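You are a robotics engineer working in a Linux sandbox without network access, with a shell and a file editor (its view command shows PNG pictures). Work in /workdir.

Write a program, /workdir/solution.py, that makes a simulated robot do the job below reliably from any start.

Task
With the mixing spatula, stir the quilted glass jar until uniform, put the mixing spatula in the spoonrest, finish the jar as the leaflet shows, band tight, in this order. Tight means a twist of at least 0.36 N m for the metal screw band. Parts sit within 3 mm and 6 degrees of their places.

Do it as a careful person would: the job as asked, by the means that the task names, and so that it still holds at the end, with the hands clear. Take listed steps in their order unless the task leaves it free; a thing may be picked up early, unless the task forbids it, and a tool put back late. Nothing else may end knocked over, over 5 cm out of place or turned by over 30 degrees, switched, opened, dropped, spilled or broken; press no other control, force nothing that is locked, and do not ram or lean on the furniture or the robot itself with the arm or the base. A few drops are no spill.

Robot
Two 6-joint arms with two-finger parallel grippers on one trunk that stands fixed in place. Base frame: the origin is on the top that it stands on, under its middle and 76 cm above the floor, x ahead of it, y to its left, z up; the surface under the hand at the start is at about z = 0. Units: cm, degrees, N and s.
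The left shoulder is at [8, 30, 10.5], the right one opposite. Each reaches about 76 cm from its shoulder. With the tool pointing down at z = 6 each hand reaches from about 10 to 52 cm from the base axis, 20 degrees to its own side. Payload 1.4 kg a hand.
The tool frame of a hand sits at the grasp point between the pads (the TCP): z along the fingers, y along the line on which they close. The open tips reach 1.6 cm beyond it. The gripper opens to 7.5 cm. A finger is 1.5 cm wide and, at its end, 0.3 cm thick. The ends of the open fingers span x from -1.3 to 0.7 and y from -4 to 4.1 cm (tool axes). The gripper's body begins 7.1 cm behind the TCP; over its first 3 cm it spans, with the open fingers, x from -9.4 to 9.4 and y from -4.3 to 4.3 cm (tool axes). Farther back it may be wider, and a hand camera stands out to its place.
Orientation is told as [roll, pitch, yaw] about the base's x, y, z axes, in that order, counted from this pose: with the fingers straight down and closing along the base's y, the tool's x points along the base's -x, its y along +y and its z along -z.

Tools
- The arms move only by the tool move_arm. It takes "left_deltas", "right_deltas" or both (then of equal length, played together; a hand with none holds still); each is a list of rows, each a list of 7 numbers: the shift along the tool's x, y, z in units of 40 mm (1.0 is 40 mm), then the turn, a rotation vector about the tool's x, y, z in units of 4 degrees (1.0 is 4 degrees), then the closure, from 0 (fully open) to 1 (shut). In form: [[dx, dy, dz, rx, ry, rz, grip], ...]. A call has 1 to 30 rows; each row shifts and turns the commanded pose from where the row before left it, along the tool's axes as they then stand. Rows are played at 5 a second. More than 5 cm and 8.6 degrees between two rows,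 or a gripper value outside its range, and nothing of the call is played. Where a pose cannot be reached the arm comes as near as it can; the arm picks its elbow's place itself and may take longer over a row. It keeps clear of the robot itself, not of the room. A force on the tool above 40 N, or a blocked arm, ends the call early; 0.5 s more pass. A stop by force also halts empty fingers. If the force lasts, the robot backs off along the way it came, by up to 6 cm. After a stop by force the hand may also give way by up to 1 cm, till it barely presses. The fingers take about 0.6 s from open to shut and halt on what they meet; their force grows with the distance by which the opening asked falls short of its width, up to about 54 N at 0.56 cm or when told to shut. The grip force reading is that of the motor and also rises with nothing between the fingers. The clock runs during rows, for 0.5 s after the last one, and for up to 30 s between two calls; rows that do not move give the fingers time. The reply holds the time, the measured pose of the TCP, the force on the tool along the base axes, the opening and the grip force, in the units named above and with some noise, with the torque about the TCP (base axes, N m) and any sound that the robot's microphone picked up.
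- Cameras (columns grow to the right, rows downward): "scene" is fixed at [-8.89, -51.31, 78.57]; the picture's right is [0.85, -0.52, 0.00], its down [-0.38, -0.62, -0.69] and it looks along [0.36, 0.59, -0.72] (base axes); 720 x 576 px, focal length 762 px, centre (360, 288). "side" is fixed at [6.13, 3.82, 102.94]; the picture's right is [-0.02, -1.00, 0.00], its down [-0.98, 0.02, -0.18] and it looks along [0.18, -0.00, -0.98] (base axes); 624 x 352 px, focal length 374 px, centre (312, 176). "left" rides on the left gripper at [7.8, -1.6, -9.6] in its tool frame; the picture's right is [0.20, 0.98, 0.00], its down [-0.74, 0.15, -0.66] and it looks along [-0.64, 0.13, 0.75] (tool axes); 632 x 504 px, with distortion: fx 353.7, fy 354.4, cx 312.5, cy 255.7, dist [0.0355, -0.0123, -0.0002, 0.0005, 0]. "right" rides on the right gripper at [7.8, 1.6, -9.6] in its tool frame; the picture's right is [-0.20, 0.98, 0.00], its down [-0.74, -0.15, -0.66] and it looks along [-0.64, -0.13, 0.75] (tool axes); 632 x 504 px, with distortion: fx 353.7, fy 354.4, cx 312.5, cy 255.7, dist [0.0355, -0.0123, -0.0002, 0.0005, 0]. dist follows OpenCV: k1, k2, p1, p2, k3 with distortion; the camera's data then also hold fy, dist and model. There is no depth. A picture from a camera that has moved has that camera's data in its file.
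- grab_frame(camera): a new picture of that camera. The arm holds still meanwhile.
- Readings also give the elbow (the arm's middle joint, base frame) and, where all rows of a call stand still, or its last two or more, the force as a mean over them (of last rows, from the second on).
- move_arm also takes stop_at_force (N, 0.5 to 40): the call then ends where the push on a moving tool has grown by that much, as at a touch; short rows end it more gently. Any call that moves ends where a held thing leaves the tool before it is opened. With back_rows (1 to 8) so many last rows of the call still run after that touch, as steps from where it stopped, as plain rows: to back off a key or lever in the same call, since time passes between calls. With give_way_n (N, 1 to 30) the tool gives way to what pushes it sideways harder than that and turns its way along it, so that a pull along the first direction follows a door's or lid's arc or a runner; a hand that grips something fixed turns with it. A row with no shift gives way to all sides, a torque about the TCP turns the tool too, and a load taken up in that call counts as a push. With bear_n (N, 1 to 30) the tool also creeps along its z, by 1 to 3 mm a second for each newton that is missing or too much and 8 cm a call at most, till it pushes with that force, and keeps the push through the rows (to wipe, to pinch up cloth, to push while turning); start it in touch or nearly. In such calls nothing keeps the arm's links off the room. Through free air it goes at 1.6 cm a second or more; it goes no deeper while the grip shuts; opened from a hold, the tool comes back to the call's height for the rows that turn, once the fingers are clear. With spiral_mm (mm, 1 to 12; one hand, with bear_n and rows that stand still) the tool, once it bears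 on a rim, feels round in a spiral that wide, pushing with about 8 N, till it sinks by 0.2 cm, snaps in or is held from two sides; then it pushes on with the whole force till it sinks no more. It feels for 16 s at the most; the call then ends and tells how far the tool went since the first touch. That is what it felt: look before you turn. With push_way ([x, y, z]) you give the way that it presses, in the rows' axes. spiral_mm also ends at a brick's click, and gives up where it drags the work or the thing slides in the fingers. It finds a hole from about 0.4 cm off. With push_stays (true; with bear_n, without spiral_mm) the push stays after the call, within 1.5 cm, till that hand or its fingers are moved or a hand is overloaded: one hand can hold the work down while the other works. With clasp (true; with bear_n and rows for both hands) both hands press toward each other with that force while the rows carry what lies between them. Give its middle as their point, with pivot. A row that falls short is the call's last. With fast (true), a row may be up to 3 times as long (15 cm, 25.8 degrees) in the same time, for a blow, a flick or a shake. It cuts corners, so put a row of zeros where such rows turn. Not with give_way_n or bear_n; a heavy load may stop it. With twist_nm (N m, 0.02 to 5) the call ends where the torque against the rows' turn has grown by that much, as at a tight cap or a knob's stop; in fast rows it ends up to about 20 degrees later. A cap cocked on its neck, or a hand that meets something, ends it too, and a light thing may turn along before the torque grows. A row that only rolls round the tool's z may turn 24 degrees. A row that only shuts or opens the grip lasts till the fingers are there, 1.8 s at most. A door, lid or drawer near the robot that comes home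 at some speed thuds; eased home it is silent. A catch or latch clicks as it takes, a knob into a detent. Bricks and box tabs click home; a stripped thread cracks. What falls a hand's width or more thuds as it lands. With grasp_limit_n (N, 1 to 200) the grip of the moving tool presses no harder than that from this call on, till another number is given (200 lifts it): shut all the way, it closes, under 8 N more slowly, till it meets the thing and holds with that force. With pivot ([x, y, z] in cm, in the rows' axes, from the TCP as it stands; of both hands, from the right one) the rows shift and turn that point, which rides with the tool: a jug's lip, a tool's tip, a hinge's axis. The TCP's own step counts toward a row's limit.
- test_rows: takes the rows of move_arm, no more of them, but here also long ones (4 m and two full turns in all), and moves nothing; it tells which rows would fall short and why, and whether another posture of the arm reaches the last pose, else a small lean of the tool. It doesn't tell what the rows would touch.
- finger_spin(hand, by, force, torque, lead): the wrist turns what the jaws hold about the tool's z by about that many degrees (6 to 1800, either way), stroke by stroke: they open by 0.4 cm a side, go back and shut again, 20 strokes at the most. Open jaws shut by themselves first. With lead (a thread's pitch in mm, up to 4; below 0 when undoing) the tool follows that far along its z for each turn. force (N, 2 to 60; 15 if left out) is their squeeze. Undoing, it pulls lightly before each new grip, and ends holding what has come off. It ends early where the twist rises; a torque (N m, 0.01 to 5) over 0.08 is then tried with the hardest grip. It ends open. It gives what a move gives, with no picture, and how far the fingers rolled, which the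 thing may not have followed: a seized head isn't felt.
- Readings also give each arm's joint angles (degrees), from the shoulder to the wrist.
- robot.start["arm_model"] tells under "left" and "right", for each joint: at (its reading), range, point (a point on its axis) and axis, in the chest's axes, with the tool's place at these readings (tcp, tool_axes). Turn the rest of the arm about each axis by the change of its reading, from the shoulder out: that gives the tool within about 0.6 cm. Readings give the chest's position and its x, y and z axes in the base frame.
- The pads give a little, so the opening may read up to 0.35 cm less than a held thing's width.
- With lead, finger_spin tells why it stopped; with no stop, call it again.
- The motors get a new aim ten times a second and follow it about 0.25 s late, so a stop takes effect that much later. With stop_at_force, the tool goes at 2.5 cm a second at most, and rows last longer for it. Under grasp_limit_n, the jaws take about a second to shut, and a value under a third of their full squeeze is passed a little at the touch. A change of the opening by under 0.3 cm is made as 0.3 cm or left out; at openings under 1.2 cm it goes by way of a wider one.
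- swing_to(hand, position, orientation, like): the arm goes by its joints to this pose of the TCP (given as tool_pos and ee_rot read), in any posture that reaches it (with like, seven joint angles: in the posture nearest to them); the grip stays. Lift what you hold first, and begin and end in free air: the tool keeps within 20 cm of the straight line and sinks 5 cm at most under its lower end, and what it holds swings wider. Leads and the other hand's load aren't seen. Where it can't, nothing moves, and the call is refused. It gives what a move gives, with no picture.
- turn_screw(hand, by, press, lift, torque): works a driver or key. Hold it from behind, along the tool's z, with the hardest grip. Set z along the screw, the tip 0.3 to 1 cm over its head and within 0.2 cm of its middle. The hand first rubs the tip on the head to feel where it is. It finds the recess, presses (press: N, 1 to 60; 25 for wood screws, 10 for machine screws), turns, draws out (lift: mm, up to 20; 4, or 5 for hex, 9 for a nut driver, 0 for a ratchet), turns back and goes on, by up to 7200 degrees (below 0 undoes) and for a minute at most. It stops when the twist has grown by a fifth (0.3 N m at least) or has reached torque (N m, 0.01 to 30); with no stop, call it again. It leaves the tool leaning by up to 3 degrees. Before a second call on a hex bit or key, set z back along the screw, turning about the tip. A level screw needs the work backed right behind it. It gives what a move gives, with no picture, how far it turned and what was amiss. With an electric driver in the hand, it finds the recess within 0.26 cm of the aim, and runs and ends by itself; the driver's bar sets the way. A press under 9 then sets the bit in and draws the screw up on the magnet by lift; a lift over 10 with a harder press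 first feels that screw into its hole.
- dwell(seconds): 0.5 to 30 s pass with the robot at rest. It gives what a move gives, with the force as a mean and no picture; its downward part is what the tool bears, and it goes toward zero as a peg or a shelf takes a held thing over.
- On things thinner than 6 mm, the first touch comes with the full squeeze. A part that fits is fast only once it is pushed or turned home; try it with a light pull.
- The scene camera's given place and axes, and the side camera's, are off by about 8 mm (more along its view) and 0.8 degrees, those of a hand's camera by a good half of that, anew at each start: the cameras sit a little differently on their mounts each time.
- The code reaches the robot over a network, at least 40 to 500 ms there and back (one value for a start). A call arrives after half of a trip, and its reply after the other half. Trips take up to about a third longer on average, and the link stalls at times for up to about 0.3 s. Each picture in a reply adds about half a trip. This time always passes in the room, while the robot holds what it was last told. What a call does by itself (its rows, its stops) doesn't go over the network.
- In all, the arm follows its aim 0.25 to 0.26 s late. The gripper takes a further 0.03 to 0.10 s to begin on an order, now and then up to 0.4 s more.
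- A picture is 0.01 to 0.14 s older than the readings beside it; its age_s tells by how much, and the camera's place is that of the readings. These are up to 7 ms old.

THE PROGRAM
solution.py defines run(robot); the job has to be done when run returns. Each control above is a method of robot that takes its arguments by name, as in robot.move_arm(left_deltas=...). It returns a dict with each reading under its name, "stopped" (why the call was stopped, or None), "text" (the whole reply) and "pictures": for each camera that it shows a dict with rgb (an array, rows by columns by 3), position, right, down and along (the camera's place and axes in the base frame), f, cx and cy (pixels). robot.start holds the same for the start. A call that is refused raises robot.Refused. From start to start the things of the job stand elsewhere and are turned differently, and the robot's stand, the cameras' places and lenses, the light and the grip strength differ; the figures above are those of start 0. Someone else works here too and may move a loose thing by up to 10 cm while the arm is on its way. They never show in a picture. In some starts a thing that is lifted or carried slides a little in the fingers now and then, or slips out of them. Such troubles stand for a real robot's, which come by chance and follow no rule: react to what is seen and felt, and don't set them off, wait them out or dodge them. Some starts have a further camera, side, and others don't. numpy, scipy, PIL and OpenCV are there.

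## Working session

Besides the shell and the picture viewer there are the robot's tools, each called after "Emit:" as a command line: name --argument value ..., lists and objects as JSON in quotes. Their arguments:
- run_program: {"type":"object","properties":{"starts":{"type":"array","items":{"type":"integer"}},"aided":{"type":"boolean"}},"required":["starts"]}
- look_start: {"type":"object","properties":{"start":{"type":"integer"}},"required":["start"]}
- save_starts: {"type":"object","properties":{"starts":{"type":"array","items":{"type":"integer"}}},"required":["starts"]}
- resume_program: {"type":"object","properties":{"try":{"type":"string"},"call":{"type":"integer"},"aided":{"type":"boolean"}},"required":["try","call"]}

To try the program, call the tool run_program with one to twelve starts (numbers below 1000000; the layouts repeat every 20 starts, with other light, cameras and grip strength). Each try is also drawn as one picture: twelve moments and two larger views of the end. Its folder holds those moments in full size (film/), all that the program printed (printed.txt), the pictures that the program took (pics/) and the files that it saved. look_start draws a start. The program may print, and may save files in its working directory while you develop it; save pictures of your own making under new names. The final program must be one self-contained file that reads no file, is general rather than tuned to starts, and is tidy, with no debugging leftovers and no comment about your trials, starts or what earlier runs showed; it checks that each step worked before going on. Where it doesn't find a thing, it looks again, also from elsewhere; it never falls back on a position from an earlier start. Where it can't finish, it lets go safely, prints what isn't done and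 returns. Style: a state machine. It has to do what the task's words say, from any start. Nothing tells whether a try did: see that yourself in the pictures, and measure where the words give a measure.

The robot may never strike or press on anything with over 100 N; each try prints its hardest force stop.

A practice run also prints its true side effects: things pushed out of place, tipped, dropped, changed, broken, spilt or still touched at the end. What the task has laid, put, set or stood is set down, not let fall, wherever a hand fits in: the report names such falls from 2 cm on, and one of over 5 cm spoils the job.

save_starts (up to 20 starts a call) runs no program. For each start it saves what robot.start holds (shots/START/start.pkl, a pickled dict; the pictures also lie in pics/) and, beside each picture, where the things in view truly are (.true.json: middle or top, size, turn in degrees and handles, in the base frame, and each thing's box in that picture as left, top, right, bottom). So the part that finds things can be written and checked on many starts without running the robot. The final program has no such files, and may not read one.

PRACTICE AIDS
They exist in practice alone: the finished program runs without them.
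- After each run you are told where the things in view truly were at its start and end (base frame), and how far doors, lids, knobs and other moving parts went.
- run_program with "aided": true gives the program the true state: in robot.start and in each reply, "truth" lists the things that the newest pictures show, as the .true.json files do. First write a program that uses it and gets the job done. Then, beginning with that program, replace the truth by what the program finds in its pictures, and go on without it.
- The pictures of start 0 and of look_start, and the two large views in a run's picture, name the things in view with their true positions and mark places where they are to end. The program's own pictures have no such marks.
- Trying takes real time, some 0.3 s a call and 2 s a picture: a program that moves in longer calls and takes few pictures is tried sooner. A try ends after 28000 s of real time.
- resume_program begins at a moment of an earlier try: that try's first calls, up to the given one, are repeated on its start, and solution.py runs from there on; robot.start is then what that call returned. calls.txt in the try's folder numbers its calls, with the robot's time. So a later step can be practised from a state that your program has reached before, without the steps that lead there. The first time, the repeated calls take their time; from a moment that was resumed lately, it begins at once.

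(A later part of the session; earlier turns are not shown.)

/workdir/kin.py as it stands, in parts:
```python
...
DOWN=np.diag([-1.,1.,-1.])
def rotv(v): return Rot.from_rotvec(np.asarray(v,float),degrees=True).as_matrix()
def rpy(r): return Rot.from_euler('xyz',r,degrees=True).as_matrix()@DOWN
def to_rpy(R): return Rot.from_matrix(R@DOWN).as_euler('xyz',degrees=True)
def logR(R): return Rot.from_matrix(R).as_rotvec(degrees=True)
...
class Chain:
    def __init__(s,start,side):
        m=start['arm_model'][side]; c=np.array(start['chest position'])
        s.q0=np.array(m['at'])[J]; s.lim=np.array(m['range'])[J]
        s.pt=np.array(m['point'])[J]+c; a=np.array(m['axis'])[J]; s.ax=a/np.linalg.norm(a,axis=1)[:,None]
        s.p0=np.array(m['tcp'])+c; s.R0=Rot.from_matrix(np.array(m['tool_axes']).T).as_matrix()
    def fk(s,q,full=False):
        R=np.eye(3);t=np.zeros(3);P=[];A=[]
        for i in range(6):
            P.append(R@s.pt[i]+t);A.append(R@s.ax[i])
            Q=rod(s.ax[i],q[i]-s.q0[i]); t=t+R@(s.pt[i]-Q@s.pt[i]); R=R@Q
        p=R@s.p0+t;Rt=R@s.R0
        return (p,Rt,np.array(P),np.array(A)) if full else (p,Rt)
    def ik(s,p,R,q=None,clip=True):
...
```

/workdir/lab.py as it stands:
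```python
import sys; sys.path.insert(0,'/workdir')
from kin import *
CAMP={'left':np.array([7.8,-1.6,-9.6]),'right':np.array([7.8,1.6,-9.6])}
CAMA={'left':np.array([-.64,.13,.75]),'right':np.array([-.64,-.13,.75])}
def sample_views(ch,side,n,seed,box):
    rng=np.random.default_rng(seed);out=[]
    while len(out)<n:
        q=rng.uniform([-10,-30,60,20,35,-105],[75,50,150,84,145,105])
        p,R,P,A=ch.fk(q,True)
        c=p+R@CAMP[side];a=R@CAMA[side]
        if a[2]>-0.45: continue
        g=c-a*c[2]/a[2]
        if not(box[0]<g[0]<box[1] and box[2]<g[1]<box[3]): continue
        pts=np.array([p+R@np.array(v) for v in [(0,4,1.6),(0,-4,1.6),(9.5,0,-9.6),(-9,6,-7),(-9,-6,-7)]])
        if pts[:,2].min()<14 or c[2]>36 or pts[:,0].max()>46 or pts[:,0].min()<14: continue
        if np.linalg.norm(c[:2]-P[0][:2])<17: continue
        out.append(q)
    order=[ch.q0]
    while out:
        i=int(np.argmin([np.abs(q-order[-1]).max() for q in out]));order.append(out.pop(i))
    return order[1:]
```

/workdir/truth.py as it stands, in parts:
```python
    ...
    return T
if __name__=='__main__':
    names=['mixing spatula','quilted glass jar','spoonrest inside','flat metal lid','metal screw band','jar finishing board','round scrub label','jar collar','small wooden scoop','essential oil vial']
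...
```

Emit:
run_program --starts '[8,0,13]' --aided true

```text
start 8: the program ran to its end; ended at 256 s after 258 calls; force stops 0; side effects: none; picture: runs/003_start8/film.png
truly, at the start (base frame, cm): mixing spatula middle [24.7, -13.4, 0.3], turned -8.0 degrees; quilted glass jar middle [31.1, 5.1, 5.1], turned -90.0 degrees; spoonrest inside top [42.0, -7.5, 0.4], turned -90.0 degrees; flat metal lid middle [26.0, 14.8, 2.1], turned -86.0 degrees; round scrub label middle [42.6, 30.9, 3.9], turned -88.0 degrees; jar collar middle [41.9, 12.6, 1.7], turned -88.0 degrees; small wooden scoop middle [46.0, 24.6, 4.5], turned -88.0 degrees; essential oil vial middle [46.1, 19.1, 3.6], turned -88.0 degrees; metal screw band middle [28.5, 24.9, 0.8], turned -60.0 degrees; jar finishing board middle [42.5, 20.0, 2.0], turned -88.0 degrees; lid middle [33.5, 41.5, 7.5], turned -80.0 degrees; vanilla cap middle [26.0, 34.5, 9.8], turned -78.0 degrees; medium measuring spoon middle [30.9, -25.0, 0.6], turned 7.0 degrees; small measuring spoon middle [29.1, -29.9, 0.5], turned -2.0 degrees; lavender oil bottle middle [33.5, 41.5, 4.0], turned -80.0 degrees; vanilla extract bottle middle [26.0, 34.5, 5.1], turned -78.0 degrees
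truly, at the end (base frame, cm): mixing spatula middle [24.7, -13.4, 0.3], turned -8.0 degrees; quilted glass jar middle [31.1, 5.1, 5.1], turned -90.0 degrees; spoonrest inside top [42.0, -7.5, 0.4], turned -90.0 degrees; flat metal lid middle [26.0, 14.8, 2.1], turned -86.0 degrees; round scrub label middle [42.6, 30.9, 3.9], turned -88.0 degrees; jar collar middle [41.9, 12.6, 1.7], turned -88.0 degrees; small wooden scoop middle [46.0, 24.6, 4.5], turned -88.0 degrees; essential oil vial middle [46.1, 19.1, 3.6], turned -88.0 degrees; metal screw band middle [28.5, 24.9, 0.8], turned -60.0 degrees; vanilla cap middle [26.0, 34.5, 9.8], turned -78.0 degrees; lid middle [33.5, 41.5, 7.5], turned -80.0 degrees; vanilla extract bottle middle [26.0, 34.5, 5.1], turned -78.0 degrees; lavender oil bottle middle [33.5, 41.5, 4.0], turned -80.0 degrees; small measuring spoon middle [29.1, -29.9, 0.5], turned -2.0 degrees; brown sugar tub lid middle [48.5, 43.5, 7.2], turned -76.0 degrees; medium measuring spoon middle [30.9, -25.0, 0.6], turned 7.0 degrees
eft [-5  0 90 70 90  0] [ 0.2 -0.5  0.5  0.4 -0.4  0.5] None
right [ 21.5  -6.  103.3  75.8  58.6  27.8] [-0.1  0.1 -0.5  0.3  0.5 -0.3] None
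right [ 27.5 -11.7 103.   64.2  61.1  34.8] [-0.2  0.6 -0.3  0.7 -0.4 -0.3] None
right [ 6.8 11.4 86.1 82.3 54.3 13.4] [ 0.1 -0.4  0.7 -0.5  0.7  0.4] None
right [18.4 15.9 83.1 75.6 42.7 10.8] [ 0.  -0.8  0.8 -0.1  0.8  0.6] None
right [-0.4  2.8 90.6 83.7 51.2 25.6] [ 0.2  0.5 -0.6 -0.4 -0.2 -0.3] None
right [ 9.1 12.  90.7 78.9 37.9 44.6] [-0.2 -0.7  0.   0.1  0.7 -0.4] None
right [34.6  5.5 86.4 78.3 78.4 83.1] [-0.2  0.7  0.3  0.3 -0.6 -0.5] None
right [48.1 19.3 70.7 71.6 96.6 87.7] [-0.  -0.6  0.4  0.4 -0.3 -0.1] None
right [54.8  7.1 83.2 69.8 91.9 89.3] [-0.2  0.6 -0.2  0.4  0.2 -0.2] None
right [51.4 25.  60.6 82.9 69.1 50.7] [ 0.2 -0.6  0.8 -0.6  0.5  0.5] None
right [  7.3  -1.7 108.9  47.4  48.5  97.8] [ 0.2  0.5 -0.5  0.2  0.6 -0.3] None
right [ 54.4   2.1  93.   75.1 104.1  -1. ] [-0.  -0.2  0.4 -0.2 -0.3  0.5] None
right [ 67.4  -4.3 106.8  71.9 129.8 -41.7] [-0.3  0.3 -0.2  0.4 -0.7  0.3] None
right [ 51.4  -6.2 102.4  67.3 126.7 -53. ] [0.1 0.5 0.6 0.3 0.5 0.2] None
right [ 47.9 -23.9 115.7  67.  110.  -69.9] [ 0.2  0.3 -0.5  0.2  0.5  0.4] None
right [ 48.5  -5.6 100.6  65.2 126.  -83.5] [-0.2 -0.6  0.7  0.2 -0.6  0.6] None
right [ 50.2   1.9  99.8  78.8 116.9 -71.6] [-0.3 -0.7  0.9 -0.6  0.3 -0.5] None
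right [ 37.5 -12.2  93.3  71.8 101.2 -73.7] [ 0.2 -0.1  0.4  0.1  0.4  0.5] None
right [ 16.8  -8.4 100.3  71.8  83.1 -57.7] [ 0.1 -0.4 -0.5 -0.2  0.4 -0.5] None
right [ 31.8   2.5  89.7  76.6  98.3 -42. ] [-0.2 -0.4  0.6 -0.4 -0.5 -0.4] None
right [ 70.3  14.5  73.4  81.9 121.  -63. ] [-0.1 -0.6  0.8 -0.8 -0.8  0.6] None
right [ 63.9  19.7  71.1  78.4 111.9 -87.9] [ 0.4 -0.6  0.4  0.4  0.7  0.5] None
right [ 46.   14.1  78.6  68.7  95.3 -94.1] [ 0.1  0.8 -0.4  0.4  0.6  0.7] None
right [ 12.2 -15.3  93.   73.   96.9 -98.8] [ 0.4 -0.2 -0.4 -0.4  0.3  0.5] None
right [  1.2   0.9  90.5  76.   81.1 -87.8] [ 0.4 -0.3  0.6 -0.5  0.5 -0.6] None
right [ 36.2 -23.9 119.7  47.1 104.  -84.4] [-0.3  0.6 -0.8  0.6 -0.8 -0.2] None
right [ 60.4 -10.  115.4  38.3 130.9 -88.8] [-0.1 -0.3  0.3  1.1 -0.8  0.7] None
right [ 70.6 -22.1 128.1  46.3 132.5 -74.7] [-0.1  0.6 -0.4 -0.2 -0.4 -0.1] None
right [ 66.1   1.8 109.4  57.2 131.7 -82.8] [ 0.3 -0.3  0.5 -0.1 -0.   0.4] None
right [ 60.4  29.4  71.2  76.3 134.3 -93. ] [ 0.3 -0.7  0.4 -0.2 -0.8  0.5] None
right [-5  0 90 70 90  0] [ 0.1  0.8 -0.6  0.3  0.3 -0.6] None

start 0: the program ran to its end; ended at 181 s after 258 calls; force stops 0; side effects: none; picture: runs/003_start0/film.png
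truly, at the start (base frame, cm): mixing spatula middle [16.3, -14.1, 0.3], turned -16.0 degrees; quilted glass jar middle [31.1, 5.1, 5.1], turned -90.0 degrees; spoonrest inside top [42.0, -7.5, 0.4], turned -90.0 degrees; flat metal lid middle [21.0, 13.7, 2.1], turned -93.0 degrees; round scrub label middle [43.4, 30.4, 3.9], turned -90.0 degrees; jar collar middle [42.2, 12.1, 1.7], turned -90.0 degrees; small wooden scoop middle [46.6, 24.0, 4.5], turned -90.0 degrees; essential oil vial middle [46.6, 18.5, 3.6], turned -90.0 degrees; metal screw band middle [28.5, 24.9, 0.8], turned -60.0 degrees; jar finishing board middle [43.0, 19.5, 2.0], turned -90.0 degrees; lid middle [33.5, 41.5, 7.5], turned -80.0 degrees; vanilla cap middle [26.0, 34.5, 9.8], turned -78.0 degrees; medium measuring spoon middle [30.9, -25.0, 0.6], turned 7.0 degrees; small measuring spoon middle [29.1, -29.9, 0.5], turned -2.0 degrees; lavender oil bottle middle [33.5, 41.5, 4.0], turned -80.0 degrees; vanilla extract bottle middle [26.0, 34.5, 5.1], turned -78.0 degrees
truly, at the end (base frame, cm): mixing spatula middle [16.3, -14.1, 0.3], turned -16.0 degrees; quilted glass jar middle [31.1, 5.1, 5.1], turned -90.0 degrees; spoonrest inside top [42.0, -7.5, 0.4], turned -90.0 degrees; flat metal lid middle [21.0, 13.7, 2.1], turned -93.0 degrees; round scrub label middle [43.4, 30.4, 3.9], turned -90.0 degrees; jar collar middle [42.2, 12.1, 1.7], turned -90.0 degrees; small wooden scoop middle [46.6, 24.0, 4.5], turned -90.0 degrees; essential oil vial middle [46.6, 18.5, 3.6], turned -90.0 degrees; metal screw band middle [28.5, 24.9, 0.8], turned -60.0 degrees; vanilla cap middle [26.0, 34.5, 9.8], turned -78.0 degrees; lid middle [33.5, 41.5, 7.5], turned -80.0 degrees; vanilla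 extract bottle middle [26.0, 34.5, 5.1], turned -78.0 degrees; lavender oil bottle middle [33.5, 41.5, 4.0], turned -80.0 degrees; small measuring spoon middle [29.1, -29.9, 0.5], turned -2.0 degrees; brown sugar tub lid middle [48.5, 43.5, 7.2], turned -76.0 degrees; lid middle [30.0, 48.5, 7.5], turned -105.0 degrees
eft [-5  0 90 70 90  0] [ 0.3 -0.3  0.4  0.4 -0.3  0.3] None
right [ 21.5  -6.  103.3  75.8  58.6  27.8] [-0.2  0.  -0.2  0.2  0.4 -0.2] None
right [ 27.5 -11.7 103.   64.2  61.1  34.8] [-0.1  0.3  0.2  0.5 -0.2 -0.5] None
right [ 6.8 11.4 86.1 82.3 54.3 13.4] [ 0.1 -0.6  0.5 -0.6  0.8  0.5] None
right [18.4 15.9 83.1 75.6 42.7 10.8] [-0.2 -0.3  0.6  0.4  0.4  0.3] None
right [-0.4  2.8 90.6 83.7 51.2 25.6] [ 0.1  0.4 -0.2 -0.5 -0.4 -0.2] None
right [ 9.1 12.  90.7 78.9 37.9 44.6] [-0.1 -0.3 -0.4  0.6  0.6 -0.6] None
right [34.6  5.5 86.4 78.3 78.4 83.1] [-0.2  0.4  0.6 -0.2 -0.4 -0.3] None
right [48.1 19.3 70.7 71.6 96.6 87.7] [-0.2 -0.8  1.  -0.1 -0.4 -0.3] None
right [54.8  7.1 83.2 69.8 91.9 89.3] [-0.2  0.5 -0.5  0.5  0.1 -0.4] None
right [51.4 25.  60.6 82.9 69.1 50.7] [ 0.2 -0.8  0.7 -0.5  0.6  0.5] None
right [  7.3  -1.7 108.9  47.4  48.5  97.8] [ 0.3  0.8 -0.8  0.6  0.5 -0.5] None
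right [ 54.4   2.1  93.   75.1 104.1  -1. ] [-0.3 -0.2  0.5 -0.4 -0.4  0. ] None
right [ 67.4  -4.3 106.8  71.9 129.8 -41.7] [-0.2  0.7 -0.6  0.2 -0.6  0.2] None
right [ 51.4  -6.2 102.4  67.3 126.7 -53. ] [0.1 0.4 0.7 0.3 0.5 0.2] None
right [ 47.9 -23.9 115.7  67.  110.  -69.9] [ 0.1  0.3 -0.4  0.2  0.5  0.3] None
right [ 48.5  -5.6 100.6  65.2 126.  -83.5] [ 0.1 -0.6  0.7  0.1 -0.6  0.2] None
right [ 50.2   1.9  99.8  78.8 116.9 -71.6] [-0.2 -0.3  0.6 -0.3  0.6 -0.1] None
right [ 37.5 -12.2  93.3  71.8 101.2 -73.7] [ 0.2 -0.3  0.4  0.2  0.3  0.5] None
right [ 16.8  -8.4 100.3  71.8  83.1 -57.7] [ 0.1 -0.3 -0.5  0.4  0.2 -0.5] None
right [ 31.8   2.5  89.7  76.6  98.3 -42. ] [-0.4 -0.6  0.6 -0.5 -0.7 -0.6] None
right [ 70.3  14.5  73.4  81.9 121.  -63. ] [-0.1 -0.6  0.6 -0.7 -0.7  0.4] None
right [ 63.9  19.7  71.1  78.4 111.9 -87.9] [ 0.1 -0.3  0.2  0.7  0.3  0.6] None
right [ 46.   14.1  78.6  68.7  95.3 -94.1] [-0.1  0.6 -0.3  0.5  0.3  0.1] None
right [ 12.2 -15.3  93.   73.   96.9 -98.8] [ 0.1 -0.1 -0.6 -0.6  0.1  0.3] None
right [  1.2   0.9  90.5  76.   81.1 -87.8] [ 0.2 -0.1  0.3 -0.3  0.2 -0.4] None
right [ 36.2 -23.9 119.7  47.1 104.  -84.4] [-0.4  0.5 -0.6  0.4 -0.9 -0.4] None
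right [ 60.4 -10.  115.4  38.3 130.9 -88.8] [-0.2 -0.5  0.5  0.4 -0.6  0.1] None
right [ 70.6 -22.1 128.1  46.3 132.5 -74.7] [-0.2  0.6 -0.6 -0.3 -0.5 -0.5] None
right [ 66.1   1.8 109.4  57.2 131.7 -82.8] [ 0.1 -0.8  0.9 -0.8  0.3  0.2] None
right [ 60.4  29.4  71.2  76.3 134.3 -93. ] [ 0.2 -0.7  0.7 -0.6 -0.6  0.4] None
right [-5  0 90 70 90  0] [ 0.2  0.7 -0.4  0.1  0.4 -0.3] None

start 13: the program ran to its end; ended at 197 s after 258 calls; force stops 0; side effects: none; picture: runs/003_start13/film.png
truly, at the start (base frame, cm): mixing spatula middle [25.8, -16.3, 0.3], turned 2.0 degrees; quilted glass jar middle [31.1, 5.1, 5.1], turned -90.0 degrees; spoonrest inside top [42.0, -7.5, 0.4], turned -90.0 degrees; flat metal lid middle [25.6, 14.4, 2.1], turned -93.0 degrees; round scrub label middle [43.4, 30.4, 3.9], turned -90.0 degrees; jar collar middle [42.2, 12.1, 1.7], turned -90.0 degrees; small wooden scoop middle [46.6, 24.0, 4.5], turned -90.0 degrees; essential oil vial middle [46.6, 18.5, 3.6], turned -90.0 degrees; metal screw band middle [28.5, 24.9, 0.8], turned -60.0 degrees; jar finishing board middle [43.0, 19.5, 2.0], turned -90.0 degrees; lid middle [33.5, 41.5, 7.5], turned -80.0 degrees; vanilla cap middle [26.0, 34.5, 9.8], turned -78.0 degrees; medium measuring spoon middle [30.9, -25.0, 0.6], turned 7.0 degrees; lavender oil bottle middle [33.5, 41.5, 4.0], turned -80.0 degrees; small measuring spoon middle [29.1, -29.9, 0.5], turned -2.0 degrees; vanilla extract bottle middle [26.0, 34.5, 5.1], turned -78.0 degrees
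truly, at the end (base frame, cm): mixing spatula middle [25.8, -16.3, 0.3], turned 2.0 degrees; quilted glass jar middle [31.1, 5.1, 5.1], turned -90.0 degrees; spoonrest inside top [42.0, -7.5, 0.4], turned -90.0 degrees; flat metal lid middle [25.6, 14.4, 2.1], turned -93.0 degrees; round scrub label middle [43.4, 30.4, 3.9], turned -90.0 degrees; jar collar middle [42.2, 12.1, 1.7], turned -90.0 degrees; small wooden scoop middle [46.6, 24.0, 4.5], turned -90.0 degrees; essential oil vial middle [46.6, 18.5, 3.6], turned -90.0 degrees; metal screw band middle [28.5, 24.9, 0.8], turned -60.0 degrees; vanilla cap middle [26.0, 34.5, 9.8], turned -78.0 degrees; lid middle [33.5, 41.5, 7.5], turned -80.0 degrees; vanilla extract bottle middle [26.0, 34.5, 5.1], turned -78.0 degrees; lavender oil bottle middle [33.5, 41.5, 4.0], turned -80.0 degrees; small measuring spoon middle [29.1, -29.9, 0.5], turned -2.0 degrees; medium measuring spoon middle [30.9, -25.0, 0.6], turned 7.0 degrees; brown sugar tub lid middle [48.5, 43.5, 7.2], turned -76.0 degrees
eft [-5  0 90 70 90  0] [ 0.3 -0.4  0.6  0.3 -0.2  0.6] None
right [ 21.5  -6.  103.3  75.8  58.6  27.8] [-0.   0.3 -0.6  0.7  0.6 -0. ] None
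right [ 27.5 -11.7 103.   64.2  61.1  34.8] [-0.2  0.4 -0.5  0.6 -0.3 -0.2] None
right [ 6.8 11.4 86.1 82.3 54.3 13.4] [ 0.1 -0.5  0.4 -0.4  0.4  0.1] None
right [18.4 15.9 83.1 75.6 42.7 10.8] [-0.2 -0.4  0.4  0.2  0.5  0.2] None
right [-0.4  2.8 90.6 83.7 51.2 25.6] [ 0.1  0.4 -0.2 -0.5 -0.4 -0.4] None
right [ 9.1 12.  90.7 78.9 37.9 44.6] [-0.  -0.5  0.3  0.4  0.6 -0.6] None
right [34.6  5.5 86.4 78.3 78.4 83.1] [-0.1  0.8  0.2  0.5 -0.3 -0.4] None
right [48.1 19.3 70.7 71.6 96.6 87.7] [-0.1 -0.5  0.6  0.3 -0.3 -0.1] None
right [54.8  7.1 83.2 69.8 91.9 89.3] [-0.   0.5 -0.3  0.4  0.4 -0.1] None
right [51.4 25.  60.6 82.9 69.1 50.7] [ 0.3 -0.6  0.5 -0.6  0.4  0.4] None
right [  7.3  -1.7 108.9  47.4  48.5  97.8] [ 0.2  0.4 -0.3  0.1  0.6 -0.3] None
right [ 54.4   2.1  93.   75.1 104.1  -1. ] [-0.2 -0.2  0.6 -0.2 -0.6  0.2] None
right [ 67.4  -4.3 106.8  71.9 129.8 -41.7] [-0.1  0.5 -0.5  0.7 -0.6  0.5] None
right [ 51.4  -6.2 102.4  67.3 126.7 -53. ] [0.  0.6 0.5 0.4 0.4 0.2] None
right [ 47.9 -23.9 115.7  67.  110.  -69.9] [ 0.2  0.2 -0.5  0.1  0.5  0.5] None
right [ 48.5  -5.6 100.6  65.2 126.  -83.5] [-0.3 -0.6  0.5  0.3 -0.7  0.4] None
right [ 50.2   1.9  99.8  78.8 116.9 -71.6] [-0.3 -0.3  0.7 -0.4  0.3 -0.4] None
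right [ 37.5 -12.2  93.3  71.8 101.2 -73.7] [ 0.1 -0.1  0.2  0.4  0.5  0.2] None
right [ 16.8  -8.4 100.3  71.8  83.1 -57.7] [ 0.2 -0.4 -0.3 -0.1  0.4 -0.4] None
right [ 31.8   2.5  89.7  76.6  98.3 -42. ] [-0.1 -0.4  0.4 -0.4 -0.2 -0.3] None
right [ 70.3  14.5  73.4  81.9 121.  -63. ] [-0.1 -0.4  0.3 -0.3 -0.7  0.3] None
right [ 63.9  19.7  71.1  78.4 111.9 -87.9] [ 0.1 -0.6  0.6  0.2  0.2  0.2] None
right [ 46.   14.1  78.6  68.7  95.3 -94.1] [-0.1  0.8 -0.4  0.5  0.2  0.2] None
right [ 12.2 -15.3  93.   73.   96.9 -98.8] [-0.  -0.  -0.4 -0.5  0.  -0. ] None
right [  1.2   0.9  90.5  76.   81.1 -87.8] [ 0.1 -0.1  0.7 -0.7  0.2 -0.4] None
right [ 36.2 -23.9 119.7  47.1 104.  -84.4] [-0.1  0.4 -0.3  0.4 -0.2 -0. ] None
right [ 60.4 -10.  115.4  38.3 130.9 -88.8] [-0.2 -0.6  0.6  0.7 -0.7  0.8] None
right [ 70.6 -22.1 128.1  46.3 132.5 -74.7] [-0.1  0.3 -0.5 -0.4 -0.4 -0.2] None
right [ 66.1   1.8 109.4  57.2 131.7 -82.8] [ 0.1 -0.8  0.8 -0.7 -0.5 -0.1] None
right [ 60.4  29.4  71.2  76.3 134.3 -93. ] [ 0.2 -1.   0.8 -0.8 -0.8  0. ] None
right [-5  0 90 70 90  0] [ 0.2  0.6 -0.3  0.2  0.5 -0.3] None
```

```bash
cd /workdir && cat > mont.py <<'E'
import cv2,numpy as np
def montage(ims,cols,w,path='tmp/a.png',labels=None):
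    h=int(max(i.shape[0]*w/i.shape[1] for i in ims));out=[]
    for k,im in enumerate(ims):
        t=np.zeros((h,w,3),np.uint8);hh=int(im.shape[0]*w/im.shape[1])
        t[:hh]=cv2.resize(np.ascontiguousarray(im),(w,hh),interpolation=cv2.INTER_AREA if w<im.shape[1] else cv2.INTER_CUBIC)
        cv2.putText(t,str(labels[k] if labels is not None else k),(4,16),0,0.55,(255,0,0),2);out.append(t)
    while len(out)%cols: out.append(np.zeros_like(out[0]))
    cv2.imwrite(path,np.vstack([np.hstack(out[i:i+cols]) for i in range(0,len(out),cols)])[:,:,::-1])
E
python3 -c "
import pickle
from mont import *
D=pickle.load(open('runs/003_start0/data.pkl','rb'))['data']
montage([d['pic']['rgb'] for d in D[:46]],7,230)
"
```

```text
(no output)
```

View /workdir/tmp/a.png

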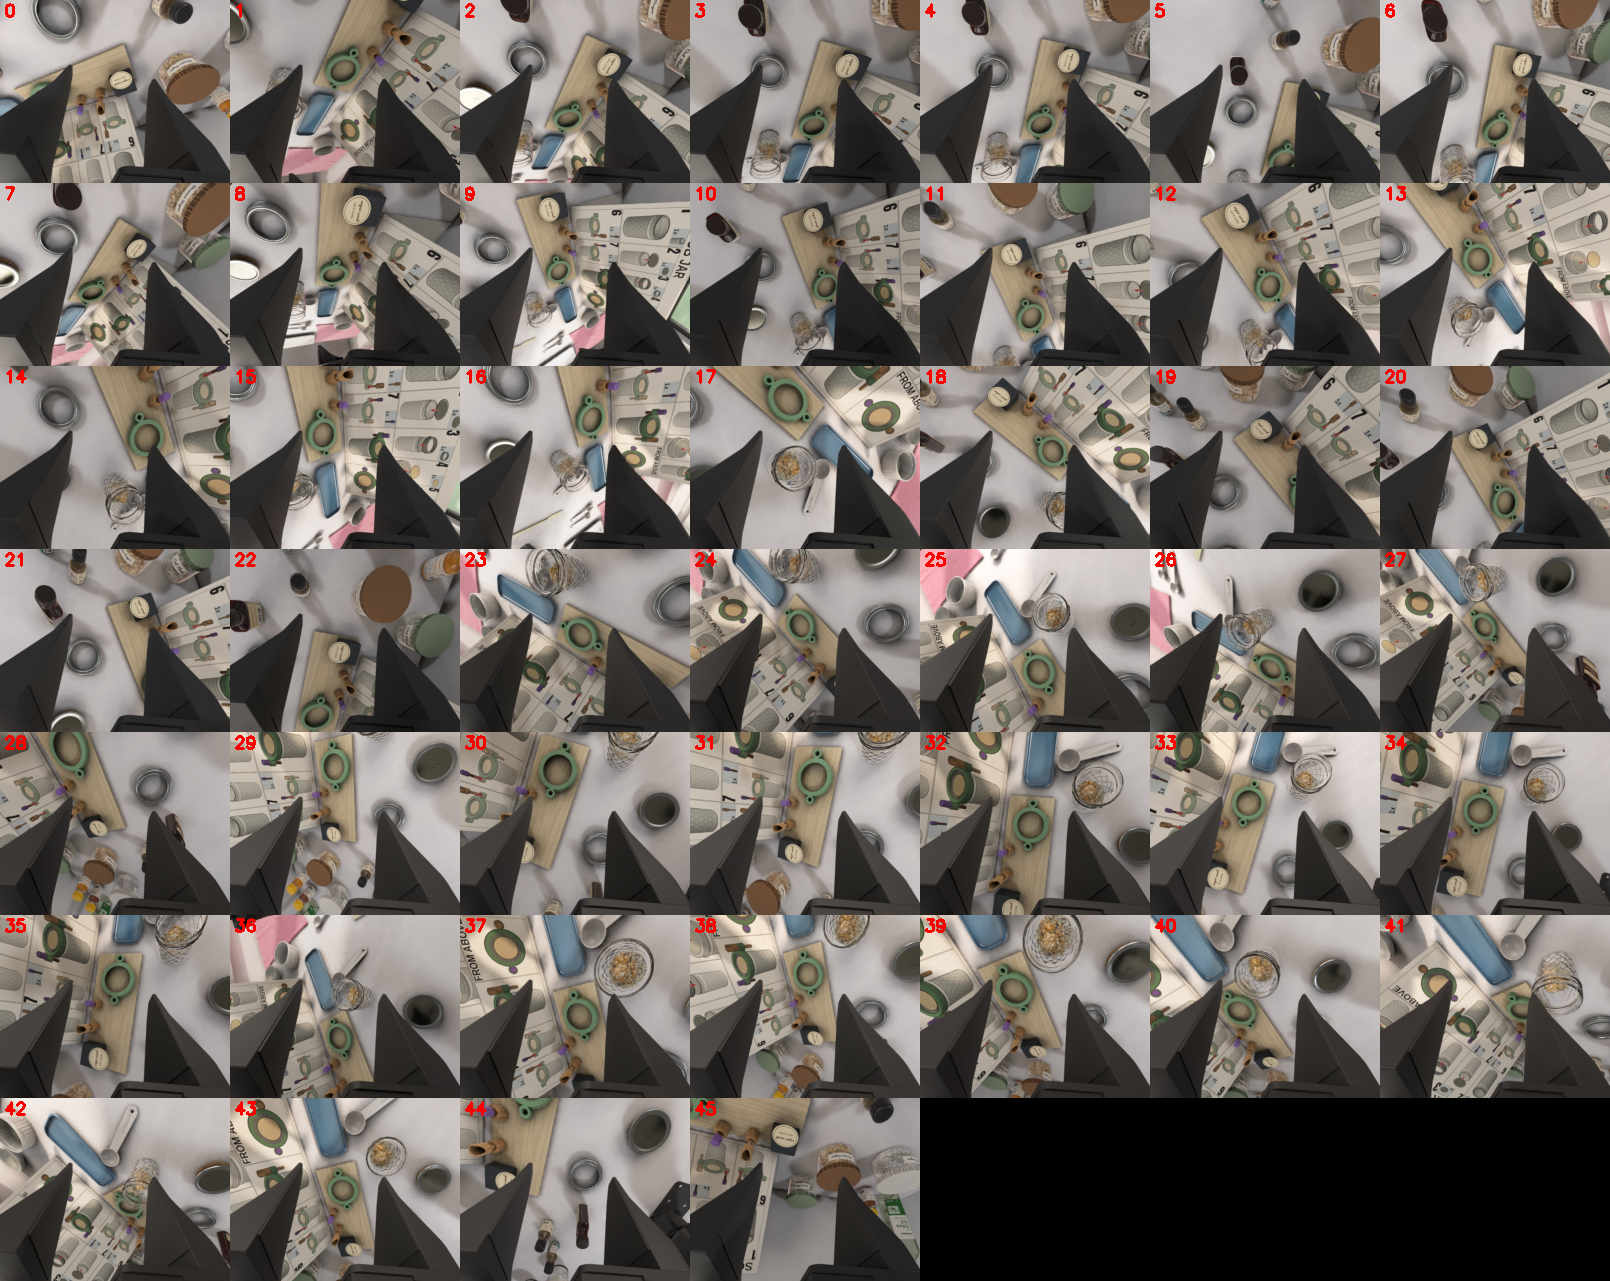

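```bash
cd /workdir && cat > sfm.py <<'E'
import cv2,sys,time
from kin import *
import scipy.sparse as sp
from scipy.sparse.csgraph import connected_components
def camRt(p):
    R=np.array([p['right'],p['down'],p['along']]).T
    return Rot.from_matrix(R).as_matrix(),np.array(p['position'],float)
def norm_pts(p,uv):
    K=np.array([[p['f'],0,p['cx']],[0,p.get('fy',p['f']),p['cy']],[0,0,1]])
    return cv2.undistortPoints(np.asarray(uv,float).reshape(-1,1,2),K,np.array(p.get('dist',np.zeros(5)),float)).reshape(-1,2)
def finger_mask(ims):
    g=np.array([cv2.cvtColor(i,cv2.COLOR_RGB2GRAY) for i in ims])
    m=(np.percentile(g,85,axis=0)<105).astype(np.uint8)
    return 255*(1-cv2.dilate(m,np.ones((13,13),np.uint8)))
sift=cv2.SIFT_create(1500,contrastThreshold=0.02,enable_precise_upscale=True)
def feats(p,mask):
    k,d=sift.detectAndCompute(cv2.cvtColor(p['rgb'],cv2.COLOR_RGB2GRAY),mask)
    d=np.sqrt(d/d.sum(1,keepdims=True))
    uv=np.array([x.pt for x in k])
    return uv,norm_pts(p,uv),d.astype(np.float32),np.array([x.size for x in k])
def match(a,b):
    S=a@b.T; j=S.argmax(1); i=np.arange(len(a)); s1=S[i,j]; mutual=S.argmax(0)[j]==i
    S[i,j]=-1; s2=S.max(1)
    ok=mutual&((2-2*s1)<0.64*(2-2*s2))
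    return i[ok],j[ok]
def tracks(F,poses):
    off=np.cumsum([0]+[len(f[0]) for f in F]);E=[]
    for a in range(len(F)):
        for b in range(a):
            i,j=match(F[a][2],F[b][2])
            if len(i)<15: continue
            ra=np.c_[F[a][1][i],np.ones(len(i))]@poses[a][0].T; rb=np.c_[F[b][1][j],np.ones(len(i))]@poses[b][0].T
            M,m=cv2.findEssentialMat(F[a][1][i],F[b][1][j],np.eye(3),cv2.USAC_MAGSAC,0.999,1.0/354)
            if m is None or m.sum()<15: continue
            m=m.ravel()>0
            E+=list(zip(off[a]+i[m],off[b]+j[m]))
    E=np.array(E);n=off[-1]
    nc,lab=connected_components(sp.coo_matrix((np.ones(len(E)),(E[:,0],E[:,1])),(n,n)),directed=False)
    cam=np.repeat(np.arange(len(F)),np.diff(off)); xy=np.vstack([f[1] for f in F]); sz=np.concatenate([f[3] for f in F])
    cnt=np.bincount(lab); uq=np.bincount(np.unique(np.c_[lab,cam],axis=0)[:,0])
    ok=((cnt>=3)&(cnt==uq))[lab]
    return cam[ok],np.unique(lab[ok],return_inverse=True)[1],xy[ok],sz[ok]
def triang(Rs,ts,ci,pi,xy):
    d=np.einsum('nij,nj->ni',Rs[ci],np.c_[xy,np.ones(len(xy))]); d/=np.linalg.norm(d,axis=1)[:,None]
    M=np.eye(3)-d[:,:,None]*d[:,None,:]; n=pi.max()+1
    M=M+1e-4*np.eye(3)
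    A=np.zeros((n,3,3));b=np.zeros((n,3)); np.add.at(A,pi,M); np.add.at(b,pi,np.einsum('nij,nj->ni',M,ts[ci]+30*d))
    return np.linalg.solve(A,b[:,:,None])[:,:,0]
def skew(v):
    S=np.zeros(v.shape[:-1]+(3,3));S[...,0,1]=-v[...,2];S[...,0,2]=v[...,1];S[...,1,0]=v[...,2];S[...,1,2]=-v[...,0];S[...,2,0]=-v[...,1];S[...,2,1]=v[...,0];return S
def ba(Rs,ts,ci,pi,xy,sz):
    R0,t0=Rs.copy(),ts.copy();X=triang(Rs,ts,ci,pi,xy);nc=len(Rs);npt=len(X)
    for it,sc in enumerate([20,10,5,3,2,2,1,1,1]+[0.5]*12):
        D=X[pi]-ts[ci];P=np.einsum('nji,nj->ni',Rs[ci],D);z=np.maximum(P[:,2],3)
        r=354*(P[:,:2]/z[:,None]-xy);e=np.linalg.norm(r,axis=1)
        s=np.maximum(1,sz/4)
        w=1/(1+(e/s/sc)**2)/s**2*(P[:,2]>3)/0.3**2
        Jp=np.zeros((len(z),2,3));Jp[:,0,0]=Jp[:,1,1]=1/z;Jp[:,:,2]=-P[:,:2]/z[:,None]**2;Jp*=354
        JX=np.einsum('nij,nkj->nik',Jp,Rs[ci]);Jc=np.concatenate([-JX,JX@skew(D)],2)
        U=np.zeros((nc,6,6));np.add.at(U,ci,np.einsum('n,nki,nkj->nij',w,Jc,Jc))
        V=np.zeros((npt,3,3))+1e-1*np.eye(3);np.add.at(V,pi,np.einsum('n,nki,nkj->nij',w,JX,JX))
        gc=np.zeros((nc,6));np.add.at(gc,ci,np.einsum('n,nki,nk->ni',w,Jc,r));gX=np.zeros((npt,3));np.add.at(gX,pi,np.einsum('n,nki,nk->ni',w,JX,r))
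        W=np.zeros((nc,6,npt,3));W[ci,:,pi,:]=np.einsum('n,nki,nkj->nij',w,Jc,JX);W=W.reshape(nc*6,npt,3)
        Vi=np.linalg.inv(V);Y=np.einsum('apj,pjk->apk',W,Vi).reshape(nc*6,-1);W=W.reshape(nc*6,-1)
        pw=np.r_[[1/1.**2]*3,[1/.06**2]*3]
        pr=np.c_[ts-t0,Rot.from_matrix(Rs@R0.transpose(0,2,1)).as_rotvec()]
        S=sp.block_diag([u+np.diag(pw) for u in U]).toarray()-Y@W.T
        dc=-np.linalg.solve(S,(gc+pw*pr).ravel()-Y@gX.ravel())
        dX=-np.einsum('pij,pj->pi',Vi,gX+(W.T@dc).reshape(-1,3));dc=dc.reshape(-1,6)
        X=X+dX;ts=ts+dc[:,:3];Rs=Rot.from_rotvec(dc[:,3:]).as_matrix()@Rs
    print('median err',np.median(e),'inl',(e<1).mean(),len(e))
    return Rs,ts,X,e,U
if __name__=='__main__':
  for run in sys.argv[1:]:
    A=pickle.load(open(f'runs/{run}/data.pkl','rb'));D=A['data']
    masks={s:finger_mask([d['pic']['rgb'] for d in D if d['side']==s]) for s in set(d['side'] for d in D)}
    F=[feats(d['pic'],masks[d['side']]) for d in D];poses=[camRt(d['pic']) for d in D]
    ci,pi,xy,sz=tracks(F,poses)
    Rs,ts,X,e,U=ba(np.array([p[0] for p in poses]),np.array([p[1] for p in poses]),ci,pi,xy,sz)
    n=np.bincount(ci[e<1],minlength=len(D));print(n)
    pickle.dump(dict(Rs=Rs,ts=ts,X=X,e=e,ci=ci,pi=pi,xy=xy,sz=sz,n=n,U=U,masks=masks),open(f'runs/{run}/sfm.pkl','wb'))
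E
time python3 sfm.py 003_start0 003_start8 003_start13
```

```text
median err 0.4028626185358032 inl 0.698161543098252 13272
[162 135 183 122 172  77 175 178 119 194 156 128 198 207  88 157 120  92
 196 172 182 144  45  96 164 115  68 154 122 152  98 133 106 123  99 165
  95 155 172  96  67 149 125 155  33 132  93 126 103 147 116 103  37  72
  77  78  66  93 131 123 116 117  35 206  84  87 111  59  63  64  31 185
 199 187  96  85   0]
median err 0.4280089134062863 inl 0.6776419722291511 12027
[146  97 172 139 166  87 171 123  95 143 128 102 160 156  71 127  68  81
 152 131 177 144  52  99 165  99  56 138 103 118  80 117  82  87  77 113
  96 115 140  64  60 121  88  94  33 124  82 120 123 113 109  76  13  58
  61  66  59  90 133 156 112 118  59 185 113 119 116  62  75  69  47 163
 185 154  94  58   5]
median err 0.4265263939424797 inl 0.6825068870523416 11616
[135 120 194 150 192  89 177 130 132 161 170 123 196 180  62 146 100  92
 187 155 184 150  61  99 178  98  59 147 101 123 107 110  77  99  88 142
  98 117 135  65  53 141  97 106  28 112  48  82 115 110 101  73   4  37
  37  34  65  76 103 126  88  94  20 145  73  69  96  24  40  35  26 124
 168 144  65  35   5]
real	6m7.739s
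user	8m25.739s
sys	0m3.455s
```

```bash
cd /workdir && cat > fitkin.py <<'E'
from sfm import *
from scipy.optimize import least_squares
np.set_printoptions(precision=2,suppress=True,linewidth=170)
def gtorque(ch,q):
    p,R,P,A=ch.fk(q,True)
    coms=[(1,(P[1]+P[2])/2,1.4),(2,(P[2]+P[3])/2,1.0),(3,(P[3]+P[4])/2,.46),(4,P[5],.35),(5,p+R@[-4.4,0,-10],.55),(5,p+R@[7.8,0,-9.6],.05)]
    t=np.zeros(6)
    for l,c,m in coms:
        for j in range(l+1): t[j]+=np.cross(c-P[j],[0,0,-9.81*m])@A[j]/100
    return t
if __name__=='__main__':
 for run in sys.argv[1:]:
  A=pickle.load(open(f'runs/{run}/data.pkl','rb'));D=A['data'];S=pickle.load(open(f'runs/{run}/sfm.pkl','rb'))
  for side in ('left','right'):
    ch=Chain(A['start'],side);rows=[];prev=ch.q0
    for i,d in enumerate(D):
        if d['side']!=side: continue
        p=np.array(d['r'][side+'_tool_pos']);R=rpy(d['r'][side+'_ee_rot']);q=np.array(d['r'][side+'_joint angles'])[J]
        q,_=ch.ik(p,R,q,False);Rc,tc=camRt(d['pic'])
        if S['n'][i]>60: rows.append((q,gtorque(ch,q),np.sign(q-prev),R.T@Rc,R.T@(tc-p),S['Rs'][i],S['ts'][i]))
        prev=q
    MR=Rot.from_matrix([r[3] for r in rows]).mean().as_matrix();Mt=np.mean([r[4] for r in rows],0)
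    print(run,side,len(rows),'mount',Mt,np.std([r[4] for r in rows],0))
    for name,use in (('none',[]),('off',[0]),('off+flex',[0,1]),('off+flex+gsign',[0,1,2]),('all',[0,1,2,3])):
        def res(x):
            G=rotv(x[:3]);out=[];C=np.zeros((4,6));C[use]=x[13:].reshape(-1,6)
            for q,t,dr,_,_,Rs,ts in rows:
                p,R=ch.fk(q+C[0]+C[1]*t+C[2]*np.tanh(t/0.05)+C[3]*dr)
                out.append(np.r_[(p+R@(Mt+x[7:10]))-((1+x[6]/100)*G@(ts-[30,0,20])+[30,0,20]+x[3:6]),logR(R@rotv(x[10:13])@MR@(G@Rs).T)*0.4])
            return np.r_[np.ravel(out),x[7:]*0.02]
        f=least_squares(res,np.zeros(13+6*len(use)),loss='soft_l1',f_scale=0.2);r=f.fun[:6*len(rows)].reshape(-1,6)
        print('  ',name,'rms',r.std(0)/[1,1,1,.4,.4,.4],'scale',f.x[6].round(2),'mount',f.x[7:13],*f.x[13:].reshape(-1,6))
E
time python3 fitkin.py 003_start0 003_start8 003_start13
```

```text
003_start0 left 44 mount [ 7.82 -1.62 -9.67] [0.04 0.05 0.02]
   none rms [0.13 0.13 0.35 0.24 0.8  0.45] scale -0.91 mount [-1.    0.41  0.76 -0.58  0.07  0.7 ]
   off rms [0.05 0.06 0.05 0.11 0.13 0.18] scale -0.37 mount [-1.    0.31  0.95 -0.37 -0.19  0.43] [ 0.1   0.97 -0.11  0.75  2.36 -0.46]
   off+flex rms [0.05 0.06 0.04 0.07 0.1  0.16] scale -0.18 mount [-0.97  0.3   0.96 -0.33  0.01  0.44] [ 0.01  0.91  0.15  0.35  2.38 -0.48] [ 0.    0.04  0.01  0.52  0.96 -0.72]
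   off+flex+gsign rms [0.05 0.06 0.04 0.06 0.09 0.16] scale -0.2 mount [-0.97  0.3   0.95 -0.33  0.04  0.45] [ 0.    0.45  0.04  0.26  2.38 -0.49] [ 0.    0.04  0.02  0.44  0.69 -0.26] [-0.    0.45  0.04  0.12  0.1  -0.04]
   all rms [0.04 0.04 0.04 0.06 0.08 0.07] scale -0.39 mount [-1.    0.31  0.97 -0.33  0.03  0.43] [-0.02  0.46 -0.    0.25  2.39 -0.47] [-0.    0.04  0.04  0.36  0.66  0.01] [ 0.    0.46 -0.    0.14  0.1  -0.07] [-0.13 -0.02 -0.01 -0.03 -0.01 -0.05]
003_start0 right 26 mount [ 7.84  1.66 -9.68] [0.07 0.06 0.04]
   none rms [0.15 0.1  0.3  0.33 0.42 0.33] scale -1.71 mount [ 0.6  -0.34 -0.14  0.88  0.02 -1.59]
   off rms [0.06 0.06 0.04 0.09 0.11 0.12] scale -0.84 mount [ 0.64 -0.08 -0.    0.62 -0.17 -1.  ] [ 0.05  0.49 -0.04 -0.57  1.97 -1.04]
   off+flex rms [0.06 0.05 0.03 0.06 0.09 0.12] scale -0.68 mount [ 0.66 -0.08 -0.02  0.6  -0.06 -0.98] [ 0.08  0.37  0.9  -1.    1.95 -1.02] [-0.    0.03 -0.11  0.52  0.57 -0.48]
   off+flex+gsign rms [0.06 0.05 0.03 0.05 0.07 0.12] scale -0.73 mount [ 0.66 -0.09 -0.03  0.6  -0.03 -0.98] [ 0.08  0.16  0.46 -1.19  1.95 -1.02] [-0.    0.03 -0.12  0.51  0.11  0.3 ] [-0.    0.16  0.46  0.21  0.16 -0.08]
   all rms [0.05 0.04 0.03 0.04 0.07 0.07] scale -0.76 mount [ 0.67 -0.08 -0.02  0.6   0.   -1.  ] [ 0.03  0.19  0.43 -1.11  1.94 -1.04] [-0.    0.04 -0.12  0.51  0.48  0.34] [-0.    0.19  0.43  0.18  0.09 -0.09] [-0.11 -0.04 -0.02 -0.02 -0.04 -0.04]
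003_start8 left 42 mount [ 7.83 -1.62 -9.67] [0.03 0.03 0.02]
   none rms [0.06 0.06 0.09 0.13 0.28 0.21] scale 1.11 mount [ 0.2  -0.02  0.11 -0.06 -0.13 -0.07]
   off rms [0.04 0.05 0.05 0.1  0.12 0.16] scale 0.97 mount [ 0.16 -0.02  0.15  0.01 -0.22 -0.01] [0.01 0.1  0.02 0.39 0.66 0.01]
   off+flex rms [0.04 0.05 0.04 0.07 0.09 0.15] scale 1.12 mount [ 0.18 -0.02  0.15  0.04 -0.09  0.  ] [ 0.01  0.02  0.32  0.04  0.69 -0.  ] [-0.    0.03 -0.01  0.47  0.63  1.06]
   off+flex+gsign rms [0.04 0.06 0.04 0.06 0.08 0.15] scale 1.09 mount [ 0.18 -0.02  0.15  0.03 -0.06  0.  ] [-0.    0.01  0.13 -0.04  0.68 -0.  ] [0.   0.03 0.   0.39 0.34 0.11] [-0.    0.01  0.13  0.12  0.11  0.05]
   all rms [0.03 0.03 0.04 0.05 0.08 0.06] scale 0.92 mount [ 0.16 -0.02  0.17  0.04 -0.07 -0.01] [-0.    0.02  0.03 -0.04  0.68  0.01] [0.   0.03 0.03 0.33 0.26 0.39] [ 0.    0.02  0.03  0.13  0.12 -0.  ] [-0.13 -0.02 -0.01 -0.01 -0.02 -0.03]
003_start8 right 24 mount [ 7.8   1.65 -9.65] [0.06 0.03 0.03]
   none rms [0.08 0.1  0.33 0.42 0.74 0.26] scale 0.85 mount [-0.42  0.46  0.42  0.29  0.12  2.86]
   off rms [0.04 0.06 0.05 0.12 0.1  0.13] scale 0.44 mount [-0.46  0.16  0.44  0.12 -0.59  1.41] [-0.02  0.35  0.64  1.32  1.64  1.46]
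   off+flex rms [0.04 0.06 0.04 0.07 0.08 0.13] scale 0.67 mount [-0.42  0.16  0.44  0.12 -0.46  1.42] [-0.01  0.29  1.07  0.93  1.6   1.47] [ 0.    0.04 -0.02  0.44  0.7   0.87]
   off+flex+gsign rms [0.04 0.06 0.04 0.07 0.07 0.13] scale 0.62 mount [-0.43  0.16  0.44  0.12 -0.43  1.43] [-0.02  0.13  0.56  0.66  1.6   1.48] [-0.    0.04 -0.03  0.4   0.32  0.05] [-0.    0.13  0.56  0.31  0.12  0.03]
   all rms [0.03 0.04 0.04 0.05 0.07 0.05] scale 0.56 mount [-0.42  0.16  0.43  0.15 -0.44  1.4 ] [-0.03  0.14  0.54  0.83  1.59  1.45] [-0.    0.04 -0.05  0.38  0.65 -0.04] [0.   0.14 0.54 0.27 0.01 0.04] [-0.13 -0.04 -0.01 -0.   -0.05 -0.05]
003_start13 left 43 mount [ 7.83 -1.61 -9.66] [0.04 0.05 0.02]
   none rms [0.11 0.08 0.2  0.46 0.37 0.24] scale 0.16 mount [-0.32 -0.1  -0.16  0.08 -0.16 -1.33]
   off rms [0.05 0.05 0.06 0.1  0.13 0.18] scale 2.0 mount [-0.02 -0.01 -0.17  0.02  0.12 -0.62] [-0.01  0.58 -0.46 -1.99 -0.43  0.63]
   off+flex rms [0.05 0.05 0.06 0.06 0.11 0.16] scale 2.17 mount [ 0.01 -0.02 -0.17  0.06  0.27 -0.61] [-0.05  0.46 -0.64 -2.3  -0.4   0.61] [0.   0.05 0.09 0.33 0.7  1.24]
   off+flex+gsign rms [0.05 0.05 0.06 0.06 0.11 0.16] scale 2.16 mount [ 0.01 -0.01 -0.17  0.05  0.29 -0.6 ] [-0.03  0.23 -0.35 -2.36 -0.4   0.61] [ 0.    0.05  0.1   0.26  0.5  -0.28] [ 0.    0.23 -0.35  0.09  0.07  0.09]
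   all rms [0.04 0.04 0.05 0.06 0.11 0.06] scale 2.01 mount [-0.02 -0.01 -0.14  0.05  0.29 -0.61] [-0.07  0.27 -0.47 -2.37 -0.4   0.62] [-0.    0.04  0.14  0.22  0.43 -0.07] [ 0.    0.27 -0.47  0.1   0.09  0.06] [-0.14 -0.01 -0.   -0.01 -0.02 -0.03]
003_start13 right 19 mount [ 7.88  1.64 -9.67] [0.05 0.07 0.02]
   none rms [0.21 0.18 0.39 1.04 0.48 0.68] scale 2.34 mount [ 0.55  0.06 -0.06 -0.13  0.59 -0.37]
   off rms [0.05 0.05 0.05 0.07 0.09 0.12] scale 1.71 mount [ 0.4  -0.09 -0.16  0.25 -0.35  0.23] [ 0.    0.35  0.34  3.24 -1.79  0.2 ]
   off+flex rms [0.05 0.05 0.05 0.04 0.09 0.12] scale 1.97 mount [ 0.44 -0.09 -0.15  0.22 -0.26  0.24] [ 0.01  0.27 -0.09  3.05 -1.81  0.21] [0.   0.05 0.12 0.21 0.57 0.02]
   off+flex+gsign rms [0.05 0.05 0.05 0.04 0.09 0.12] scale 1.95 mount [ 0.44 -0.09 -0.15  0.23 -0.27  0.24] [ 0.02  0.13 -0.06  2.91 -1.81  0.21] [ 0.    0.05  0.12  0.15  0.37 -0.1 ] [ 0.    0.13 -0.06  0.18  0.05  0.  ]
   all rms [0.05 0.04 0.05 0.04 0.08 0.09] scale 1.73 mount [ 0.39 -0.1  -0.07  0.21 -0.24  0.25] [ 0.03  0.14 -0.21  2.98 -1.81  0.22] [-0.    0.06  0.16  0.15  0.49 -0.12] [-0.    0.14 -0.21  0.16  0.06 -0.  ] [-0.08 -0.03 -0.01 -0.    0.    0.01]
real	0m56.329s
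user	0m51.960s
sys	0m0.705s
```

```bash
cd /workdir
cat > solution.py <<'E'
import sys; sys.path.insert(0,'/workdir')
from lab import *
def run(robot):
    data=[];log=open('log.txt','w')
    ch={s:Chain(robot.start,s) for s in('left','right')}
    def go(side,p,R):
        q,e=ch[side].ik(np.array(p,float),R)
        p,R=ch[side].fk(q)
        try: r=robot.swing_to(hand=side,position=p.tolist(),orientation=to_rpy(R).tolist(),like=np.insert(q,2,0).tolist())
        except robot.Refused as e: print('refused',e); return
        print(side,p.round(1),q.round(),round(e,2),r['stopped'],file=log)
    def snap(side):
        r=robot.dwell(seconds=0.5);g=robot.grab_frame(camera=side)
        data.append(dict(side=side,r=r,pic=g['pictures'][side]))
    def grip(side,g): return robot.move_arm(**{side+'_deltas':[[0]*6+[g]]*3})
    for g in (0,.1,.2,.4,.6,.8,.9,1):
        r=grip('left',g);print(g,r['left_grip_width'],r['left_grip_force'],file=log);snap('left')
    grip('left',0)
    go('right',[30,-25,18],rpy([0,-30,0]))
    grip('right',1)
    go('left',[30,25,18],rpy([0,-10,0]))
    go('right',[24,-8,21],rpy([0,-60,90]))
    go('left',[22,15,15],DOWN);snap('right')
    grip('left',1);snap('right');grip('left',0)
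    go('left',[22,15,15],rpy([0,0,-90]));snap('right')
    grip('left',1);snap('right');grip('left',0)
    go('left',[22,10,20],rpy([0,-80,-90]));snap('right')
    grip('left',1);snap('right');grip('left',0)
    go('left',[25,25,16],rpy([0,0,0]))
    go('right',[26,-5,14],rpy([0,-50,55]));snap('right')
    go('right',[28,-2,10],rpy([0,-50,55]));snap('right')
    go('right',[25,-20,15],rpy([0,-20,30]))
    go('left',[39,24,14],rpy([0,-20,0]));snap('left')
    go('left',[42,22,9],rpy([0,-30,0]));snap('left')
    go('left',[41,22,6],rpy([0,-45,0]));snap('left')
    go('left',[40,24,15],rpy([0,-20,0]))
    go('left',[45,30,9],rpy([0,-10,0]));snap('left')
    go('left',[41,30,15],rpy([0,-20,20]))
    go('left',[41,29,7],rpy([0,-45,25]));snap('left')
    go('left',[42,24,14],rpy([0,-10,0]))
    go('left',[43,14,12],rpy([0,-5,-30]))
    go('left',[43,13,6],rpy([0,0,-30]));snap('left')
    go('left',[42,14,14],rpy([0,-10,-30]))
    go('left',[30,23,14],rpy([0,0,0]))
    go('left',[30,24,4],rpy([0,0,0]));snap('left')
    go('left',[28,20,14],rpy([0,0,0]))
    go('left',[26,15.5,6],rpy([0,0,0]));snap('left')
    go('left',[26,15.5,15],rpy([0,0,0]))
    go('left',[32,4,14],rpy([0,0,-45]));snap('left')
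    pickle.dump(dict(start=robot.start,data=data),open('data.pkl','wb'))
E
```

```text
(no output)
```

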